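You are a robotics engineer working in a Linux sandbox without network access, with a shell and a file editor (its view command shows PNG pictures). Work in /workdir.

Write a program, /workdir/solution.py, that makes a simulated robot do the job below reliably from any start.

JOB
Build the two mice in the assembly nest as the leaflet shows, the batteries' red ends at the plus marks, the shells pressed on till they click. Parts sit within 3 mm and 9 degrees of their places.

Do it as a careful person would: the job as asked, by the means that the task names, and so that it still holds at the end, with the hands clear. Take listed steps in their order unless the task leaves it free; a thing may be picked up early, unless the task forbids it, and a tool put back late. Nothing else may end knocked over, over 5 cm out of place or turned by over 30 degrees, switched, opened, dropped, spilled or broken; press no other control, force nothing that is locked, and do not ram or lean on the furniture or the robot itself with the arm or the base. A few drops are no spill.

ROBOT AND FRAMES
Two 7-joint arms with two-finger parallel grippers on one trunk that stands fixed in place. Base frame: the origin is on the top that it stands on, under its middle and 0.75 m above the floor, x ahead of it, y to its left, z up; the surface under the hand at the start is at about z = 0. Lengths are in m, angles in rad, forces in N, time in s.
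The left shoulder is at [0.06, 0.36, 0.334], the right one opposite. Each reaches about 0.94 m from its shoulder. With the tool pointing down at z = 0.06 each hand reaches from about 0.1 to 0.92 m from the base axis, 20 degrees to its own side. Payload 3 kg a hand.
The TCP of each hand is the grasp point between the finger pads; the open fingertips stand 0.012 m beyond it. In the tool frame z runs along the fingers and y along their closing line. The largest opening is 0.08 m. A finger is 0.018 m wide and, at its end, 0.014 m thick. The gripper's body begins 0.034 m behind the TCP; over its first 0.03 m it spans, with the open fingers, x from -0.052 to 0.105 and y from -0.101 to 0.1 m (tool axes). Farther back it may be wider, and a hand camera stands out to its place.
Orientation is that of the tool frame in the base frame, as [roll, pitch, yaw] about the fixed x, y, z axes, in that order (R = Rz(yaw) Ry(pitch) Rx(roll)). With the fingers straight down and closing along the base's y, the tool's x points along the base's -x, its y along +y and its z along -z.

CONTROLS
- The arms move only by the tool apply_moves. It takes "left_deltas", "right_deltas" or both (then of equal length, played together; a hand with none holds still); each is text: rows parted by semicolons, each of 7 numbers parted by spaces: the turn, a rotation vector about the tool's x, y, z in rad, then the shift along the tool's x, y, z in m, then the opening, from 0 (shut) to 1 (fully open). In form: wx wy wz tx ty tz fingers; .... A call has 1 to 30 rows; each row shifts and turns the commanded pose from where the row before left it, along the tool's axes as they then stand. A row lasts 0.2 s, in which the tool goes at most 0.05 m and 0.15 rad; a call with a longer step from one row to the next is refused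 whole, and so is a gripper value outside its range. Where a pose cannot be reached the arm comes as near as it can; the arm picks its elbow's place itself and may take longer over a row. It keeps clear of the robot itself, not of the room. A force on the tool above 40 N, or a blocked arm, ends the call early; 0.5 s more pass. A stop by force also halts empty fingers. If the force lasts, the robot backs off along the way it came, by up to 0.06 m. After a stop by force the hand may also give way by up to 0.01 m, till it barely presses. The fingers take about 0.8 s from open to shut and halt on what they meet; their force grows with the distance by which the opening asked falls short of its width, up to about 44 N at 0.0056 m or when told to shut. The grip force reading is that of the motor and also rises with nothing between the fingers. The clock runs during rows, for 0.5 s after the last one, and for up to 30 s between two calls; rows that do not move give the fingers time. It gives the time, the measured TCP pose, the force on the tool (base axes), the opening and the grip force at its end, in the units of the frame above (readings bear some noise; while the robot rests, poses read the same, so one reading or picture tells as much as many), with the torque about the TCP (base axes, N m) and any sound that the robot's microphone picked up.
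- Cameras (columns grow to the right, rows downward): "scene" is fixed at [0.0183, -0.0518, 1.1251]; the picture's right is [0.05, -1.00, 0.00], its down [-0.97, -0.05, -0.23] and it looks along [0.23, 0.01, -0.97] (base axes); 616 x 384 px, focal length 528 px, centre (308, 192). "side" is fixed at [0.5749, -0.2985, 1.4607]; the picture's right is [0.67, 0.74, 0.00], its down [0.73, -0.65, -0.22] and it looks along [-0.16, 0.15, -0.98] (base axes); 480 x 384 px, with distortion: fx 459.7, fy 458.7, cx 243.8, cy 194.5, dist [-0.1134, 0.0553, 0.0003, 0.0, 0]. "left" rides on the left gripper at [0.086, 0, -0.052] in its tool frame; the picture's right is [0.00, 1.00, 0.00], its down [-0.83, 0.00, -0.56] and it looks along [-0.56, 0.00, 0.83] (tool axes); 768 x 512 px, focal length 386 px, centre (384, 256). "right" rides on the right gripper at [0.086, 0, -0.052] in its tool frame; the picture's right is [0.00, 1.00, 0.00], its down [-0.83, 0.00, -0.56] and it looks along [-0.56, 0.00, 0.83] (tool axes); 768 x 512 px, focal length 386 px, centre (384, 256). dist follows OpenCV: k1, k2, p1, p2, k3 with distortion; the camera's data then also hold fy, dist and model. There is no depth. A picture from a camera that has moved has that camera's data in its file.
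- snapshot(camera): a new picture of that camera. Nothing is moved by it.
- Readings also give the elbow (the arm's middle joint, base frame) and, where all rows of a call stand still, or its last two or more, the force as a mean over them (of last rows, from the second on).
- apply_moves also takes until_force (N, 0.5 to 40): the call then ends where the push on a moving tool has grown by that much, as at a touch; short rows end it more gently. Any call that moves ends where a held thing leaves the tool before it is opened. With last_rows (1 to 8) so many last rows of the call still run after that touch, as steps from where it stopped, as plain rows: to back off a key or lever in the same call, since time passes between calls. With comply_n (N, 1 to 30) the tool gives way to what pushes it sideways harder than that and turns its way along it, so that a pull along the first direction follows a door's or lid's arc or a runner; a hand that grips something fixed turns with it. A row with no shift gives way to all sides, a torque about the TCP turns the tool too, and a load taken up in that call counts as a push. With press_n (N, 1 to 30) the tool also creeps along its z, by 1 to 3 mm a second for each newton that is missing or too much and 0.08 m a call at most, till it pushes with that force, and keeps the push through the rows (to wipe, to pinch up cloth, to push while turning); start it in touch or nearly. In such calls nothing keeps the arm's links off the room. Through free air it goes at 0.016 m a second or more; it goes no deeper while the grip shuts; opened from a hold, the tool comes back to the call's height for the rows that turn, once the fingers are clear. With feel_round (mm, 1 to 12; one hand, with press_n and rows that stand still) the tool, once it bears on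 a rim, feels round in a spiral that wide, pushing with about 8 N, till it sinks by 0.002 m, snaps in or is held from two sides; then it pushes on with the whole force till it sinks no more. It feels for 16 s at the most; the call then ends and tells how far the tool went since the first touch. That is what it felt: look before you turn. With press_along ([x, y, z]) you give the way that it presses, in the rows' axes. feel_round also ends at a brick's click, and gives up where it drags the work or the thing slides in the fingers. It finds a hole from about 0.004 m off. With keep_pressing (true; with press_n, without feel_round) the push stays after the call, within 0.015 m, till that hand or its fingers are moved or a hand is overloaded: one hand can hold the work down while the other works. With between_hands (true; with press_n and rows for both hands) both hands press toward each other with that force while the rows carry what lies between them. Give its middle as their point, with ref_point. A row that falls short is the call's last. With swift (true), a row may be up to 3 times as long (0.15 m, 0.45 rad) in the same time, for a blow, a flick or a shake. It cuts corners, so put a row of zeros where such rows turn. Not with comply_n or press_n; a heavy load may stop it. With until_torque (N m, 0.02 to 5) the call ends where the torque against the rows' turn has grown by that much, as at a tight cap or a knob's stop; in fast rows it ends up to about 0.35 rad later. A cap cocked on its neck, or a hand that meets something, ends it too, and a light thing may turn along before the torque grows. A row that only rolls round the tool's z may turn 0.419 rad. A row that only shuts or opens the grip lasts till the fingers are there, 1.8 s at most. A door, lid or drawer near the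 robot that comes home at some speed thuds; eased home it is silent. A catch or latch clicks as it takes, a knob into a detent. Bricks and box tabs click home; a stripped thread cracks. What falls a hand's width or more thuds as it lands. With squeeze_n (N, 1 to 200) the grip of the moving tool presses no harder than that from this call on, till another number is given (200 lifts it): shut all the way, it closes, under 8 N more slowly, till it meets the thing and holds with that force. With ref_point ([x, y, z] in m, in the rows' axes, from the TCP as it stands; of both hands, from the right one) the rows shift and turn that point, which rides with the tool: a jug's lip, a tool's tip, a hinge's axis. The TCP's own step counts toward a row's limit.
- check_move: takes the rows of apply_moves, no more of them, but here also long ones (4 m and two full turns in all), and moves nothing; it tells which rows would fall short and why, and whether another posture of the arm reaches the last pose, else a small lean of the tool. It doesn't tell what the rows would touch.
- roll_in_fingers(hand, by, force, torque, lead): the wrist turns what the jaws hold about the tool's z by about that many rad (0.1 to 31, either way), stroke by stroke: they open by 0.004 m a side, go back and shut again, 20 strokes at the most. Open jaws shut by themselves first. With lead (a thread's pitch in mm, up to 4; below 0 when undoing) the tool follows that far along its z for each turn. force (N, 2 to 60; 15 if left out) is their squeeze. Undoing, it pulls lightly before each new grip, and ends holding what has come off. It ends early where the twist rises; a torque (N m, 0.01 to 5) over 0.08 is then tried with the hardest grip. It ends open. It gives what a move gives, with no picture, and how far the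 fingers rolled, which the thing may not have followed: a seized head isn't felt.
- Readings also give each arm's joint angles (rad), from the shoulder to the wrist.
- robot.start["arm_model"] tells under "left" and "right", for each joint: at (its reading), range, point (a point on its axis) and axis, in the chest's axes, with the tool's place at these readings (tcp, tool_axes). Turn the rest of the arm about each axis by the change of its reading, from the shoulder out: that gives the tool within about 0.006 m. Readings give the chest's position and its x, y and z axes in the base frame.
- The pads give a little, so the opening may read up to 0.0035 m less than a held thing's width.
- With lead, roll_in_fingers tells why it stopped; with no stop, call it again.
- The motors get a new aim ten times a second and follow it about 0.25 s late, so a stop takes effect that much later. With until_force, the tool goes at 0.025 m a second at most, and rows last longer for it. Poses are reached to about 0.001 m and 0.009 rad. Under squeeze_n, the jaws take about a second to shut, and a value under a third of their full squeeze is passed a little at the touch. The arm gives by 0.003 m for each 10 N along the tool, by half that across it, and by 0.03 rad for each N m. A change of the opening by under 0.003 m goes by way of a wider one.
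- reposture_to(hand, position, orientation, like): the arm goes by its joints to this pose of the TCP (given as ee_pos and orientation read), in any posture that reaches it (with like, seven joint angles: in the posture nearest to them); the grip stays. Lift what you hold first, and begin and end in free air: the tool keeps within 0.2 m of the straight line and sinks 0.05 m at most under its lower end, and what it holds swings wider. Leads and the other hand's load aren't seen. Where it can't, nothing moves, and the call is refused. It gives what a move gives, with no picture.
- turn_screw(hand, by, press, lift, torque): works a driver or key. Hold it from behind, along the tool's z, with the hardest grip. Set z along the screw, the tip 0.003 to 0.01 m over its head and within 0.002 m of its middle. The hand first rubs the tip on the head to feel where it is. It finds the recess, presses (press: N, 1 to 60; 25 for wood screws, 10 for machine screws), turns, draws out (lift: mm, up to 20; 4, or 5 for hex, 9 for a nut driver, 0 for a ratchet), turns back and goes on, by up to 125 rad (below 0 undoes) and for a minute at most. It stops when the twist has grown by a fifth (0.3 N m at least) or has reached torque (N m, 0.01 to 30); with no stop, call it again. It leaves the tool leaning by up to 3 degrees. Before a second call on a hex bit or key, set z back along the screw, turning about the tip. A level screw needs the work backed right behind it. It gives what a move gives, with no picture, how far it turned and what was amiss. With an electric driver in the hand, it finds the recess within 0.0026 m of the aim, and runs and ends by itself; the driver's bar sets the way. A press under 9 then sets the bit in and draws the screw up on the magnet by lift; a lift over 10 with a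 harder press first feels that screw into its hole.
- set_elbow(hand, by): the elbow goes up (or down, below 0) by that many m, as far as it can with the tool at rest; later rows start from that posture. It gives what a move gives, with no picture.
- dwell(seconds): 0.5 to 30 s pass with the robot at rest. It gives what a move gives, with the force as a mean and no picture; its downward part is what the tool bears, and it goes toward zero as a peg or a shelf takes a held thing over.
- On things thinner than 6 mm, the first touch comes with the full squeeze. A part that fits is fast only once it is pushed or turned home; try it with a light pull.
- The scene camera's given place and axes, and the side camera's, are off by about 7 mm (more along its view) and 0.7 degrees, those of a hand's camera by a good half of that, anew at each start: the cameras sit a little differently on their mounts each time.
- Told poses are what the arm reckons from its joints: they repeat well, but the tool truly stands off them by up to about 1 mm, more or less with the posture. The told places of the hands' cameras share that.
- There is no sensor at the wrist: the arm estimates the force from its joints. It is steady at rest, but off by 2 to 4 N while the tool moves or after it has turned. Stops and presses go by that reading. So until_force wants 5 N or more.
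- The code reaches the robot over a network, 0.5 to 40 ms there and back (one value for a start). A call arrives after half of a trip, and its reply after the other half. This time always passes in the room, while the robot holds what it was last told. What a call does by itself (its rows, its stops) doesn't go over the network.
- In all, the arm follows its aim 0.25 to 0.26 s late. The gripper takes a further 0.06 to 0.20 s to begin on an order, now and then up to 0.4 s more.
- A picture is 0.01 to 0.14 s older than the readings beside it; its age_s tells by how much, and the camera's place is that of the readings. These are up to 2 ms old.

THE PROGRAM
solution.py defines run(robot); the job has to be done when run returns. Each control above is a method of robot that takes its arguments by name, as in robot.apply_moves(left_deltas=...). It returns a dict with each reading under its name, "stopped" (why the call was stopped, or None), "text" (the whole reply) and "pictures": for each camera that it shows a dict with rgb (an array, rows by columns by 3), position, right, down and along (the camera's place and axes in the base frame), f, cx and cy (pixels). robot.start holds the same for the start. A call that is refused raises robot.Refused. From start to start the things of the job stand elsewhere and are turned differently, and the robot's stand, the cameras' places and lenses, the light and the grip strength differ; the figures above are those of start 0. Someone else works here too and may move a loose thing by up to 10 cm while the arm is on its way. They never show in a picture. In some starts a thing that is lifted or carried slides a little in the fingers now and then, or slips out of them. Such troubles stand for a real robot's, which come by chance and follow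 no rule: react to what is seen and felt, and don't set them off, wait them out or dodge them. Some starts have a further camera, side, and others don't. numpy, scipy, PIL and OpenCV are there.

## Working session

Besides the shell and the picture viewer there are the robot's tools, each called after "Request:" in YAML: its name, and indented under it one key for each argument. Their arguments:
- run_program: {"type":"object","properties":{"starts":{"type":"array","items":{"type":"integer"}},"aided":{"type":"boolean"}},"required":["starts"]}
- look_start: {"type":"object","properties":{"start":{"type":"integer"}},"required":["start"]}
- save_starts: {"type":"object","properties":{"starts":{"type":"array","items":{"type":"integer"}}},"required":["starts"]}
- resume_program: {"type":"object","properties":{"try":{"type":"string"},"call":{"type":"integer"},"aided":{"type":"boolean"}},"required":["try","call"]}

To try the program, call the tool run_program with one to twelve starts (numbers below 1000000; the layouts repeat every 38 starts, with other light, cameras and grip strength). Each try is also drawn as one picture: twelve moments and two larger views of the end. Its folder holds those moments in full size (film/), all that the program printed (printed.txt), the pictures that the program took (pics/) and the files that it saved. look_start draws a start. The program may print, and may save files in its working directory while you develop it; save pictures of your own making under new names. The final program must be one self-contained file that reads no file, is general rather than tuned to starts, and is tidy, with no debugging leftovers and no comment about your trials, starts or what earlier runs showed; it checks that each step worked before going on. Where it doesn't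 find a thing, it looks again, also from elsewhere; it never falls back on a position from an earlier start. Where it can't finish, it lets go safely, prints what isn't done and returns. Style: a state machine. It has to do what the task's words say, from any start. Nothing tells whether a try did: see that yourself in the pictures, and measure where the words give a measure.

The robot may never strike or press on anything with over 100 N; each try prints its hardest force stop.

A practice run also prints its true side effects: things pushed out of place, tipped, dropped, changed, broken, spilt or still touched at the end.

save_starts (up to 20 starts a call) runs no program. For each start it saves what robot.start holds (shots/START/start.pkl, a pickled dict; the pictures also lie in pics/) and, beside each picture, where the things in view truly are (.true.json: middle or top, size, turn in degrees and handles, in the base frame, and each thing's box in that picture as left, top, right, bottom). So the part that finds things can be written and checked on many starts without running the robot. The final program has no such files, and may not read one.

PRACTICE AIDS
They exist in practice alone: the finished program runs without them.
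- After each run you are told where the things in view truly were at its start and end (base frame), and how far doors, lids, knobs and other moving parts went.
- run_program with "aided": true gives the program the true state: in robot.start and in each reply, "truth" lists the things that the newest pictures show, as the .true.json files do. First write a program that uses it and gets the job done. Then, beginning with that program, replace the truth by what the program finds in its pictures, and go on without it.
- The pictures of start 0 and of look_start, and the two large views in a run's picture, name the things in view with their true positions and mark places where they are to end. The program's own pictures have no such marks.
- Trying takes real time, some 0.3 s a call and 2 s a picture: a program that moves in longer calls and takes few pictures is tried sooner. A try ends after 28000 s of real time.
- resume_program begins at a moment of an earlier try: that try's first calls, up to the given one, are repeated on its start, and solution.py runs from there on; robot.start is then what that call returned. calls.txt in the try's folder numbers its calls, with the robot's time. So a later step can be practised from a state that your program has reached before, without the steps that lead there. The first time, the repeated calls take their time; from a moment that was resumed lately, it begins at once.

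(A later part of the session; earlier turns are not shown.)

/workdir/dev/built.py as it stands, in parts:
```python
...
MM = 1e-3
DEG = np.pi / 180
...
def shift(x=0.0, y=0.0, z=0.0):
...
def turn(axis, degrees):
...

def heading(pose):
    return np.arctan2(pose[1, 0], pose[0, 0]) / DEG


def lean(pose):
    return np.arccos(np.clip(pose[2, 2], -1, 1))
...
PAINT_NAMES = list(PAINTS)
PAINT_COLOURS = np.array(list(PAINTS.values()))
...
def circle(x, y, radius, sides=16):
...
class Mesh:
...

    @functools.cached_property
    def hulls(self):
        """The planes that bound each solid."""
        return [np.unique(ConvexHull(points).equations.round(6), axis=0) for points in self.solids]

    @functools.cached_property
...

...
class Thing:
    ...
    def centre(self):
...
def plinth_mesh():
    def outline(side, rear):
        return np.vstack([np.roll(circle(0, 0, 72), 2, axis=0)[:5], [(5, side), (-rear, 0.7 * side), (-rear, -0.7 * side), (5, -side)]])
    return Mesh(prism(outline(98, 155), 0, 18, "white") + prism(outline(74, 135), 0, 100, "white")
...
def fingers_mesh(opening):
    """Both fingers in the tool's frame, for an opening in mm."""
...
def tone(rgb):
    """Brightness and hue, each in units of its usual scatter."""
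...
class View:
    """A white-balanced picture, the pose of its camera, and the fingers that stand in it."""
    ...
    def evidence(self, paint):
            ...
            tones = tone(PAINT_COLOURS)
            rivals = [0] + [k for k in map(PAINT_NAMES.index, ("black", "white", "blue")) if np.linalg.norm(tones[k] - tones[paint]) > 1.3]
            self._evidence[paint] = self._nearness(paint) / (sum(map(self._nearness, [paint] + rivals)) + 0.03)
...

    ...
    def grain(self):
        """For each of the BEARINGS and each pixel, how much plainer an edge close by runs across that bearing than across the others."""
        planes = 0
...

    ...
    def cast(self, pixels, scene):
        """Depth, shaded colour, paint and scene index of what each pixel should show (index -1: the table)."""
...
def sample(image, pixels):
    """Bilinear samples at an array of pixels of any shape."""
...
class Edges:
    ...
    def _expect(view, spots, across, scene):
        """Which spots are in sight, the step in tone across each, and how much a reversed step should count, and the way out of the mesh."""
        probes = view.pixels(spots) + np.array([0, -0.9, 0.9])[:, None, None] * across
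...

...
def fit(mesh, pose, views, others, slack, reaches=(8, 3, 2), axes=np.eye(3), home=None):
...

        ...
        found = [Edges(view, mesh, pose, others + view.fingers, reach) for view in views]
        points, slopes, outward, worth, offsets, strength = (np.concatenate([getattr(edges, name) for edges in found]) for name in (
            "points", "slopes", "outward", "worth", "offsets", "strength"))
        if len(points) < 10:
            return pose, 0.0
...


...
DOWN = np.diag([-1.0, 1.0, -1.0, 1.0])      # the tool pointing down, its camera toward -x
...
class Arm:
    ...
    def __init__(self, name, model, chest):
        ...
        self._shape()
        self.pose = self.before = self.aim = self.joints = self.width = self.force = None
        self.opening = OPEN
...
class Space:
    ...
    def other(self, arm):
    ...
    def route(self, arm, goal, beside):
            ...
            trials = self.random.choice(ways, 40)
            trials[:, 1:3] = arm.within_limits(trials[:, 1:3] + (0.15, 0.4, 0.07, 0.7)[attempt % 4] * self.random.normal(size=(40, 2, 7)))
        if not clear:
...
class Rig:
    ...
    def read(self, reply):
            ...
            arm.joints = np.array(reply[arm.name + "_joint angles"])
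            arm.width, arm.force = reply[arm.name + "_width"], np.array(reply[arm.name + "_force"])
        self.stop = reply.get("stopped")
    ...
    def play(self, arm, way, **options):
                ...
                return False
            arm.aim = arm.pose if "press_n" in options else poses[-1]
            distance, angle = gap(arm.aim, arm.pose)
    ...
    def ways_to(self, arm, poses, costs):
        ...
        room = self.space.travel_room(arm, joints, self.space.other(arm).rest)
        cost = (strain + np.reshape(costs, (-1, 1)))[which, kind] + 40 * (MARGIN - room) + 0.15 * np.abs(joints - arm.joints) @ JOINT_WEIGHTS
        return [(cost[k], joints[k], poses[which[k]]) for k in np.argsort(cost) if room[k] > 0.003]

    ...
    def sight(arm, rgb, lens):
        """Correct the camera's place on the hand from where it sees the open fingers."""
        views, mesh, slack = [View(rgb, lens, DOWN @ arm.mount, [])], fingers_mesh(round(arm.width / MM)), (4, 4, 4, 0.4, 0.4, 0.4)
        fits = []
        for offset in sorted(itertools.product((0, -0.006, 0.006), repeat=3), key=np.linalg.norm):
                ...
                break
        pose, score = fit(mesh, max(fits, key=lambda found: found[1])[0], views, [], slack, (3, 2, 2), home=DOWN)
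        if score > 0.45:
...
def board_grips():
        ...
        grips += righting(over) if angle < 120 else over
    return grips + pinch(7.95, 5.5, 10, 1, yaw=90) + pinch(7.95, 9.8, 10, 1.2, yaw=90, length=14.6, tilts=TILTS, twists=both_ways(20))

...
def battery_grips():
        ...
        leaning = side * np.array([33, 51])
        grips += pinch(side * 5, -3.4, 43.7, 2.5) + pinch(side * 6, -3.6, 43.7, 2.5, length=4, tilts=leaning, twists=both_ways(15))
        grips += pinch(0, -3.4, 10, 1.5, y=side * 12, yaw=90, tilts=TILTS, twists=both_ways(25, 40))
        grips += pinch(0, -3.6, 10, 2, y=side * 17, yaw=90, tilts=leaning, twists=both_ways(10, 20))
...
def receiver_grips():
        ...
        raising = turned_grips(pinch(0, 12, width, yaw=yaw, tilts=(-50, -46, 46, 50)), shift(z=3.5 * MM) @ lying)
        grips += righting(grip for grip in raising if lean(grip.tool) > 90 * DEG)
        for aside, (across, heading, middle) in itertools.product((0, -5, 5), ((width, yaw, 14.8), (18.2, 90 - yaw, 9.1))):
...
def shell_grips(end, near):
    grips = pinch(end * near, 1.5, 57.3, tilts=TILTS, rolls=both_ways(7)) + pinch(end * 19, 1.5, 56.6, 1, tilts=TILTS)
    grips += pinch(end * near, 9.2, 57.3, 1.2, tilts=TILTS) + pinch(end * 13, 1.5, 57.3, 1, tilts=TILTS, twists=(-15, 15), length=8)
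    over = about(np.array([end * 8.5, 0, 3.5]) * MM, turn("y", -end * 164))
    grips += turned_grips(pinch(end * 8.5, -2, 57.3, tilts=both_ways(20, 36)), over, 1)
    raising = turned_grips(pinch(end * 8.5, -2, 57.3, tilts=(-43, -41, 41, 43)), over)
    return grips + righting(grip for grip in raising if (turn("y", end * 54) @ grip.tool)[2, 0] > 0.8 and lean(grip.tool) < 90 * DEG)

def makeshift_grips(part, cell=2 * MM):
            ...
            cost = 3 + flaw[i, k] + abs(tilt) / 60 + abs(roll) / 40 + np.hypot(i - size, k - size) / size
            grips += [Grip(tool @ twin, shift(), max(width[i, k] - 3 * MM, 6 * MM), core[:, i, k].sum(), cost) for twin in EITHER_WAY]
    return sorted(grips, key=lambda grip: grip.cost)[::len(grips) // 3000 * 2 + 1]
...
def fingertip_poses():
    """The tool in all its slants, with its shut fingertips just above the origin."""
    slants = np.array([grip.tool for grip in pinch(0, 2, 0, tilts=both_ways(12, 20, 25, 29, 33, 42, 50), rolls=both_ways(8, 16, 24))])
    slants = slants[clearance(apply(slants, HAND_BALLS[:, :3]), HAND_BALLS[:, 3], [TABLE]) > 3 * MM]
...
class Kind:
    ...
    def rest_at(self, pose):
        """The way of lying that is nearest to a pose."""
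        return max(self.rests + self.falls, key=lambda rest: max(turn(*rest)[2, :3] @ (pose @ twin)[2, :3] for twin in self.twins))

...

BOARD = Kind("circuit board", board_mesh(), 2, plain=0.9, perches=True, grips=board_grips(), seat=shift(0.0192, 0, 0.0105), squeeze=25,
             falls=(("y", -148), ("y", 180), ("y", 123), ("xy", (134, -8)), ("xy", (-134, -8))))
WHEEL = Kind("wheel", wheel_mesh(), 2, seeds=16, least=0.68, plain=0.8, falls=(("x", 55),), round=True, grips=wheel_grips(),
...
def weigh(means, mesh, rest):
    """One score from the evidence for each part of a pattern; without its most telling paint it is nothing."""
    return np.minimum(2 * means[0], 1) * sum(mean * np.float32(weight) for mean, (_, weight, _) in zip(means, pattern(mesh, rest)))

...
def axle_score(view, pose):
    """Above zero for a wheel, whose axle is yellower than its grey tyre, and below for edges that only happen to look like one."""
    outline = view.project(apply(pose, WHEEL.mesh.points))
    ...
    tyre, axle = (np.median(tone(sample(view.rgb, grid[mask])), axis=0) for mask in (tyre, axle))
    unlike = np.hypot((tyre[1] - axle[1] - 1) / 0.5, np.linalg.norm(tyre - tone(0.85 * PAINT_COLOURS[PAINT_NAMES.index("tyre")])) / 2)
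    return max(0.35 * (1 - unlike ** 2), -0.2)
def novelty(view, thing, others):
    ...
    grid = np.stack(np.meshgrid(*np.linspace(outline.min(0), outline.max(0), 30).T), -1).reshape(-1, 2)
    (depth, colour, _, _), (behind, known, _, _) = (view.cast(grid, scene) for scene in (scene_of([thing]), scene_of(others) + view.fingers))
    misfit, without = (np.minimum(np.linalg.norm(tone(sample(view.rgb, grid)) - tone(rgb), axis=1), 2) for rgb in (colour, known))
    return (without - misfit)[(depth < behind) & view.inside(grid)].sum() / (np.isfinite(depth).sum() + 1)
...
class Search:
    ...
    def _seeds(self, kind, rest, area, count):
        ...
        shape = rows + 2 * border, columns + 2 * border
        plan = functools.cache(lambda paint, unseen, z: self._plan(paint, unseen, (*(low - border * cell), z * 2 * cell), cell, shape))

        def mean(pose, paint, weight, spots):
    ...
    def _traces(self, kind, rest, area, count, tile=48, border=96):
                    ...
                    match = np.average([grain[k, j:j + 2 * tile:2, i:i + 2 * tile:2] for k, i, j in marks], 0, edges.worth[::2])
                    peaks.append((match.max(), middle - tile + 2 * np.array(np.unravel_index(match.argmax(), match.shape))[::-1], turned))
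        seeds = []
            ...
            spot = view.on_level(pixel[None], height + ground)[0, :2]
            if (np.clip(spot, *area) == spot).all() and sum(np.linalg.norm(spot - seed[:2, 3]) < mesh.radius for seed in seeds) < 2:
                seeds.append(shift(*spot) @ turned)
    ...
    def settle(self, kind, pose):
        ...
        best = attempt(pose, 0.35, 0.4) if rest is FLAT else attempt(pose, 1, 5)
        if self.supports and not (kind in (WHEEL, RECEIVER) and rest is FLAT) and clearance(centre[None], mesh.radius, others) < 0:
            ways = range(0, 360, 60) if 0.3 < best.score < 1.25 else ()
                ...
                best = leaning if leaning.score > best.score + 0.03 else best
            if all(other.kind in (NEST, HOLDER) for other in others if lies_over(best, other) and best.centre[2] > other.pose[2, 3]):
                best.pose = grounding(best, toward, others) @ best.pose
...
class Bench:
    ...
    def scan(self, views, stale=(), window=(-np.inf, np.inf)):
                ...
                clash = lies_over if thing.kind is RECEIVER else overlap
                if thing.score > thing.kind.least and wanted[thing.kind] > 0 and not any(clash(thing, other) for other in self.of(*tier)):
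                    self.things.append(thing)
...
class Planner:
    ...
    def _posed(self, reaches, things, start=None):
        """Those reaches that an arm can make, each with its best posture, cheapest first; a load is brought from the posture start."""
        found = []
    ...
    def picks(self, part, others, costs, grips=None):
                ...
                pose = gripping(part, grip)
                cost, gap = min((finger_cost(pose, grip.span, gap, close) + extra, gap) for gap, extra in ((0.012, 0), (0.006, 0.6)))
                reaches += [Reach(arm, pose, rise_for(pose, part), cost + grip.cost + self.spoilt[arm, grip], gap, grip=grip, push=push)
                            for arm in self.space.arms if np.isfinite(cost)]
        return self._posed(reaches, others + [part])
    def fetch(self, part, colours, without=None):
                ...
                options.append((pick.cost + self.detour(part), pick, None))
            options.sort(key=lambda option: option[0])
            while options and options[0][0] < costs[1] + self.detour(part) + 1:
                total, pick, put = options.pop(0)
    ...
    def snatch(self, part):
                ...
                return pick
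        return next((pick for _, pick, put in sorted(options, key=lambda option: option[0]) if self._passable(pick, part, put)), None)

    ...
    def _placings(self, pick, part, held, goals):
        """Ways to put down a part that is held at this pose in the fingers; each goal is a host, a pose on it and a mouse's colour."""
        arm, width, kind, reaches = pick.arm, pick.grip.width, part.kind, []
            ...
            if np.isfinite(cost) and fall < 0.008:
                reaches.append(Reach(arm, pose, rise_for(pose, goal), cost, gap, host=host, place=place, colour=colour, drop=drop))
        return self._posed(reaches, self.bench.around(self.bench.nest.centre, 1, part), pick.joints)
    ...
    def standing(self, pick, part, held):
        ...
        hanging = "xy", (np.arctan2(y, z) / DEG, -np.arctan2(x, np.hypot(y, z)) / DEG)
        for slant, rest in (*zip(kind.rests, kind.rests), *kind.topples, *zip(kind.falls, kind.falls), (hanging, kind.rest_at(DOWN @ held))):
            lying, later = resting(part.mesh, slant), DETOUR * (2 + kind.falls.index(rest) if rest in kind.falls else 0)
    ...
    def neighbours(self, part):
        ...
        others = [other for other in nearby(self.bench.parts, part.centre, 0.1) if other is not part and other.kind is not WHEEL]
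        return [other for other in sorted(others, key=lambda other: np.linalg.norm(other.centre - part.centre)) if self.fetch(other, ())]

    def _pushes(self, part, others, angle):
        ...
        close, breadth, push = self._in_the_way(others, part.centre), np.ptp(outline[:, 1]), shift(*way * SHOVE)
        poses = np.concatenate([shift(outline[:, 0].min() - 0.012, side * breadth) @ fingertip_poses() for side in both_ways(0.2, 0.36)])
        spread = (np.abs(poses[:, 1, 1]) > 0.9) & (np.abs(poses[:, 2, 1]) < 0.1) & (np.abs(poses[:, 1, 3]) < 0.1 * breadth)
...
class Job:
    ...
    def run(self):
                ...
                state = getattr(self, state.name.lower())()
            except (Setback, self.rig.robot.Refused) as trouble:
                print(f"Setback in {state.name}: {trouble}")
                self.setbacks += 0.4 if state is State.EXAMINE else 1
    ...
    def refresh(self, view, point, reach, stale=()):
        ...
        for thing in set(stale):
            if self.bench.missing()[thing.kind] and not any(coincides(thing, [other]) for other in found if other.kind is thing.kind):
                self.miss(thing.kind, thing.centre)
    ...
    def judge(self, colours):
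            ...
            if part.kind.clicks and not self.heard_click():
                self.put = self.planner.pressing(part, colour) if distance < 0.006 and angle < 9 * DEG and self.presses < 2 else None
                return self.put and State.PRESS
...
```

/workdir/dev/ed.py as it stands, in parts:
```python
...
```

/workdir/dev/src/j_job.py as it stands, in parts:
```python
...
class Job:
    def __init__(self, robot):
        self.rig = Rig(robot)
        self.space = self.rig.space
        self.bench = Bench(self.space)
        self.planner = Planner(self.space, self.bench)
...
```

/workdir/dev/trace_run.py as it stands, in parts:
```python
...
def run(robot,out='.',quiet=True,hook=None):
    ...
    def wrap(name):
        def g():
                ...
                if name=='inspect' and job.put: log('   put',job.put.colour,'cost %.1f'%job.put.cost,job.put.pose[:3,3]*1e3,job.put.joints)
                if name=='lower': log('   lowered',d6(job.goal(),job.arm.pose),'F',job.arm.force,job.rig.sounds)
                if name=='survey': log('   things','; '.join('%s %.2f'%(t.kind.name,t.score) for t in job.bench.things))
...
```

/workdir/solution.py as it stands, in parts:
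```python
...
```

```bash
cd /workdir/dev; export OMP_NUM_THREADS=1; cp built.py /tmp/before.py; cat > e1.py <<'E'
from ed import sub
def br(f,a,b,n):
    sub(f,a+' '+b,a+'\n'+' '*n+b)
sub('a_','''def heading(pose):
    return np.arctan2(pose[1, 0], pose[0, 0]) / DEG


''','')
sub('b_','''        return np.vstack([np.roll(circle(0, 0, 72), 2, axis=0)[:5], [(5, side), (-rear, 0.7 * side), (-rear, -0.7 * side), (5, -side)]])''',
'''        front = np.roll(circle(0, 0, 72), 2, axis=0)[:5]
        return np.vstack([front, [(5, side), (-rear, 0.7 * side), (-rear, -0.7 * side), (5, -side)]])''')
br('c_','''rivals = [0] + [k for k in map(PAINT_NAMES.index, ("black", "white", "blue"))''','if np.linalg.norm(tones[k]',28)
sub('c_','how much plainer an edge close by runs across that bearing than across the others','how much more plainly an edge close by crosses that bearing than the others')
sub('c_','the step in tone across each, and how much a reversed step should count, and the way out of the mesh','the step in tone across each, how much a reversed step counts, and the way outward')
sub('c_','''strength = (np.concatenate([getattr(edges, name) for edges in found]) for name in (
            "points", "slopes", "outward", "worth", "offsets", "strength"))''','''strength = (
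            np.concatenate([getattr(edges, name) for edges in found])
            for name in ("points", "slopes", "outward", "worth", "offsets", "strength"))''')
sub('e_','''            trials[:, 1:3] = arm.within_limits(trials[:, 1:3] + (0.15, 0.4, 0.07, 0.7)[attempt % 4] * self.random.normal(size=(40, 2, 7)))''',
'''            scatter = (0.15, 0.4, 0.07, 0.7)[attempt % 4]
            trials[:, 1:3] = arm.within_limits(trials[:, 1:3] + scatter * self.random.normal(size=(40, 2, 7)))''')
s=open('src/e_space.py').read(); open('src/e_space.py','w').write(s.replace('trials','variants'))
sub('f_','''        cost = (strain + np.reshape(costs, (-1, 1)))[which, kind] + 40 * (MARGIN - room) + 0.15 * np.abs(joints - arm.joints) @ JOINT_WEIGHTS''',
'''        cost = (strain + np.reshape(costs, (-1, 1)))[which, kind] + 40 * (MARGIN - room)
        cost += 0.15 * np.abs(joints - arm.joints) @ JOINT_WEIGHTS''')
sub('f_','''        views, mesh, slack = [View(rgb, lens, DOWN @ arm.mount, [])], fingers_mesh(round(arm.width / MM)), (4, 4, 4, 0.4, 0.4, 0.4)
        fits = []''','''        views, mesh = [View(rgb, lens, DOWN @ arm.mount, [])], fingers_mesh(round(arm.width / MM))
        fits, slack = [], (4, 4, 4, 0.4, 0.4, 0.4)''')
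sub('f_','arm.aim = arm.pose if "press_n" in options else poses[-1]','arm.aim = poses[-1]')
sub('f_','''arm.width, arm.force = reply[arm.name + "_width"], np.array(reply[arm.name + "_force"])''','''arm.width = reply[arm.name + "_width"]''')
sub('d_','self.width = self.force = None','self.width = None')
sub('g_','''    return grips + pinch(7.95, 5.5, 10, 1, yaw=90) + pinch(7.95, 9.8,''','''    grips += pinch(7.95, 5.5, 10, 1, yaw=90)
    return grips + pinch(7.95, 9.8,''')
sub('g_','''        grips += pinch(side * 5, -3.4, 43.7, 2.5) + pinch(''','''        grips += pinch(side * 5, -3.4, 43.7, 2.5)
        grips += pinch(''')
sub('g_','''57.3, 1.2, tilts=TILTS) + pinch(end * 13''','''57.3, 1.2, tilts=TILTS)
    grips += pinch(end * 13''')
br('g_','righting(grip for grip in raising','if (turn("y", end * 54)',28)
br('g_','core[:, i, k].sum(), cost)','for twin in EITHER_WAY]',22)
sub('g_','''    slants = np.array([grip.tool for grip in pinch(0, 2, 0, tilts=both_ways(12, 20, 25, 29, 33, 42, 50), rolls=both_ways(8, 16, 24))])''',
'''    grips = pinch(0, 2, 0, tilts=both_ways(12, 20, 25, 29, 33, 42, 50), rolls=both_ways(8, 16, 24))
    slants = np.array([grip.tool for grip in grips])''')
br('g_','return max(self.rests + self.falls,','key=lambda',19)
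sub('g_','''grips=board_grips(), seat=shift(0.0192, 0, 0.0105), squeeze=25,
             falls=(("y", -148), ("y", 180), ("y", 123), ("xy", (134, -8)), ("xy", (-134, -8))))''','''grips=board_grips(), seat=shift(0.0192, 0, 0.0105),
             falls=(("y", -148), ("y", 180), ("y", 123), ("xy", (134, -8)), ("xy", (-134, -8))), squeeze=25)''')
sub('h_','''    return np.minimum(2 * means[0], 1) * sum(mean * np.float32(weight) for mean, (_, weight, _) in zip(means, pattern(mesh, rest)))''',
'''    total = sum(mean * np.float32(weight) for mean, (_, weight, _) in zip(means, pattern(mesh, rest)))
    return np.minimum(2 * means[0], 1) * total''')
sub('h_','and below for edges that only happen to look like one','and below for edges that only look like one')
sub('h_','''    unlike = np.hypot((tyre[1] - axle[1] - 1) / 0.5, np.linalg.norm(tyre - tone(0.85 * PAINT_COLOURS[PAINT_NAMES.index("tyre")])) / 2)''',
'''    grey = tone(0.85 * PAINT_COLOURS[PAINT_NAMES.index("tyre")])
    unlike = np.hypot((tyre[1] - axle[1] - 1) / 0.5, np.linalg.norm(tyre - grey) / 2)''')
sub('h_','''    (depth, colour, _, _), (behind, known, _, _) = (view.cast(grid, scene) for scene in (scene_of([thing]), scene_of(others) + view.fingers))
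    misfit, without = (np.minimum(np.linalg.norm(tone(sample(view.rgb, grid)) - tone(rgb), axis=1), 2) for rgb in (colour, known))''',
'''    depth, colour, _, _ = view.cast(grid, scene_of([thing]))
    behind, known, _, _ = view.cast(grid, scene_of(others) + view.fingers)
    seen = tone(sample(view.rgb, grid))
    misfit, without = (np.minimum(np.linalg.norm(seen - tone(rgb), axis=1), 2) for rgb in (colour, known))''')
sub('h_','''        plan = functools.cache(lambda paint, unseen, z: self._plan(paint, unseen, (*(low - border * cell), z * 2 * cell), cell, shape))
''','''
        @functools.cache
        def plan(paint, unseen, z):
            return self._plan(paint, unseen, (*(low - border * cell), z * 2 * cell), cell, shape)
''')
sub('h_','''                    peaks.append((match.max(), middle - tile + 2 * np.array(np.unravel_index(match.argmax(), match.shape))[::-1], turned))''',
'''                    peak = np.array(np.unravel_index(match.argmax(), match.shape))[::-1]
                    peaks.append((match.max(), middle - tile + 2 * peak, turned))''')
sub('h_','''            if (np.clip(spot, *area) == spot).all() and sum(np.linalg.norm(spot - seed[:2, 3]) < mesh.radius for seed in seeds) < 2:''',
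'''            beside = sum(np.linalg.norm(spot - seed[:2, 3]) < mesh.radius for seed in seeds)
            if (np.clip(spot, *area) == spot).all() and beside < 2:''')
sub('h_','''        if self.supports and not (kind in (WHEEL, RECEIVER) and rest is FLAT) and clearance(centre[None], mesh.radius, others) < 0:''',
'''        may_lean = self.supports and not (kind in (WHEEL, RECEIVER) and rest is FLAT)
        if may_lean and clearance(centre[None], mesh.radius, others) < 0:''')
sub('h_','''            if all(other.kind in (NEST, HOLDER) for other in others if lies_over(best, other) and best.centre[2] > other.pose[2, 3]):''',
'''            below = [other for other in others if lies_over(best, other) and best.centre[2] > other.pose[2, 3]]
            if all(other.kind in (NEST, HOLDER) for other in below):''')
sub('h_','''                if thing.score > thing.kind.least and wanted[thing.kind] > 0 and not any(clash(thing, other) for other in self.of(*tier)):''',
'''                welcome = thing.score > thing.kind.least and wanted[thing.kind] > 0
                if welcome and not any(clash(thing, other) for other in self.of(*tier)):''')
sub('i_','Those reaches that an arm can make, each with its best posture, cheapest first; a load is brought from the posture start.','The reaches that an arm can make, each with its best posture, cheapest first; a load comes from the posture start.')
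br('i_','close) + extra, gap)','for gap, extra in',32)
sub('i_','''self.spoilt[arm, grip], gap, grip=grip, push=push)
                            for arm in''','''self.spoilt[arm, grip], gap,
                                  grip=grip, push=push) for arm in''')
sub('i_','''        return next((pick for _, pick, put in sorted(options, key=lambda option: option[0]) if self._passable(pick, part, put)), None)''',
'''        options.sort(key=lambda option: option[0])
        return next((pick for _, pick, put in options if self._passable(pick, part, put)), None)''')
sub('i_','Ways to put down a part that is held at this pose in the fingers; each goal is','Ways to put down a part held at this pose in the fingers; each goal is')
br('i_','rise_for(pose, goal), cost, gap,','host=host',37)
sub('i_','''        for slant, rest in (*zip(kind.rests, kind.rests), *kind.topples, *zip(kind.falls, kind.falls), (hanging, kind.rest_at(DOWN @ held))):''',
'''        ways = *zip(kind.rests, kind.rests), *kind.topples, *zip(kind.falls, kind.falls), (hanging, kind.rest_at(DOWN @ held))
        for slant, rest in ways:''')
sub('i_','''        return [other for other in sorted(others, key=lambda other: np.linalg.norm(other.centre - part.centre)) if self.fetch(other, ())]''',
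'''        others.sort(key=lambda other: np.linalg.norm(other.centre - part.centre))
        return [other for other in others if self.fetch(other, ())]''')
br('i_','@ fingertip_poses()','for side in both_ways(0.2',32)
sub('j_','''            if self.bench.missing()[thing.kind] and not any(coincides(thing, [other]) for other in found if other.kind is thing.kind):''',
'''            if self.bench.missing()[thing.kind] and not coincides(thing, [other for other in found if other.kind is thing.kind]):''')
sub('j_','''                self.put = self.planner.pressing(part, colour) if distance < 0.006 and angle < 9 * DEG and self.presses < 2 else None''',
'''                on_seat = distance < 0.006 and angle < 9 * DEG
                self.put = self.planner.pressing(part, colour) if on_seat and self.presses < 2 else None''')
sub('j_','''            except (Setback, self.rig.robot.Refused) as trouble:
                print(f"Setback in''','''            except (Setback, ValueError, self.rig.robot.Refused) as trouble:     # ValueError: nothing to fit or choose from
                print(f"Setback in''')
s=open('trace_run.py').read(); open('trace_run.py','w').write(s.replace("'F',job.arm.force,",""))
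E
python e1.py; python build.py dev; awk 'length>130' built.py | cut -c1-150; grep -ln "heading(\|\.force" *.py; cat both.sh; time ./both.sh t_find.py 0 5 13 22 2>&1 | tail -8 | cut -c1-200; time ./both.sh t_plan.py 3 13 2>&1 | tail -8 | cut -c1-200
```

```text
        """For each of the BEARINGS and each pixel, how much more plainly an edge close by crosses that bearing than the others."""
e1.py
g_rx.py
lab.py
x_probe3.py
#!/bin/bash
# usage: both.sh script args... : runs halves in parallel
export OMP_NUM_THREADS=1 OPENBLAS_NUM_THREADS=1; s=$1; shift; A=("$@"); h=$(( (${#A[@]}+1)/2 ))
python $s "${A[@]:0:$h}" > /tmp/a.txt 2>&1 & python $s "${A[@]:$h}" > /tmp/b.txt 2>&1; wait; cat /tmp/a.txt /tmp/b.txt
3 9s nest
13 11s nest
real	0m45.392s
user	1m18.731s
sys	0m7.051s

real	0m12.284s
user	0m20.628s
sys	0m1.520s
```

```bash
cd /workdir/dev; export OMP_NUM_THREADS=1; cat > e1.py <<'E'
from ed import sub
sub('c_','how much more plainly an edge close by crosses that bearing than the others','how much more plainly a near edge crosses that bearing than the others')
sub('j_','''except (Setback, ValueError, self.rig.robot.Refused) as trouble:     # ValueError: nothing to fit or choose from''','except self.troubles as trouble:')
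s=open('src/j_job.py').read(); open('src/j_job.py','w').write(s.replace('except (Setback, self.rig.robot.Refused) as','except self.troubles as'))
sub('j_','''        self.space = self.rig.space
''','''        self.troubles = Setback, robot.Refused, ValueError      # the last from a picture with nothing in it to fit
        self.space = self.rig.space
''')
E
python e1.py; python build.py; cd ..; python -c "import solution; print('ok')"; grep -c . solution.py; grep -n "troubles" solution.py; rm -rf __pycache__; cp solution.py dev/plain_035.py; cp -r dev/src dev/src_bak10; df -h /workdir | tail -1
```

```text
ok
2047
1970:        self.troubles = Setback, robot.Refused, ValueError      # the last from a picture with nothing in it to fit
1987:            except self.troubles as trouble:
2427:        except self.troubles as trouble:
2436:        except self.troubles as trouble:
/dev/vda        252G   14G   68G  17% /
```

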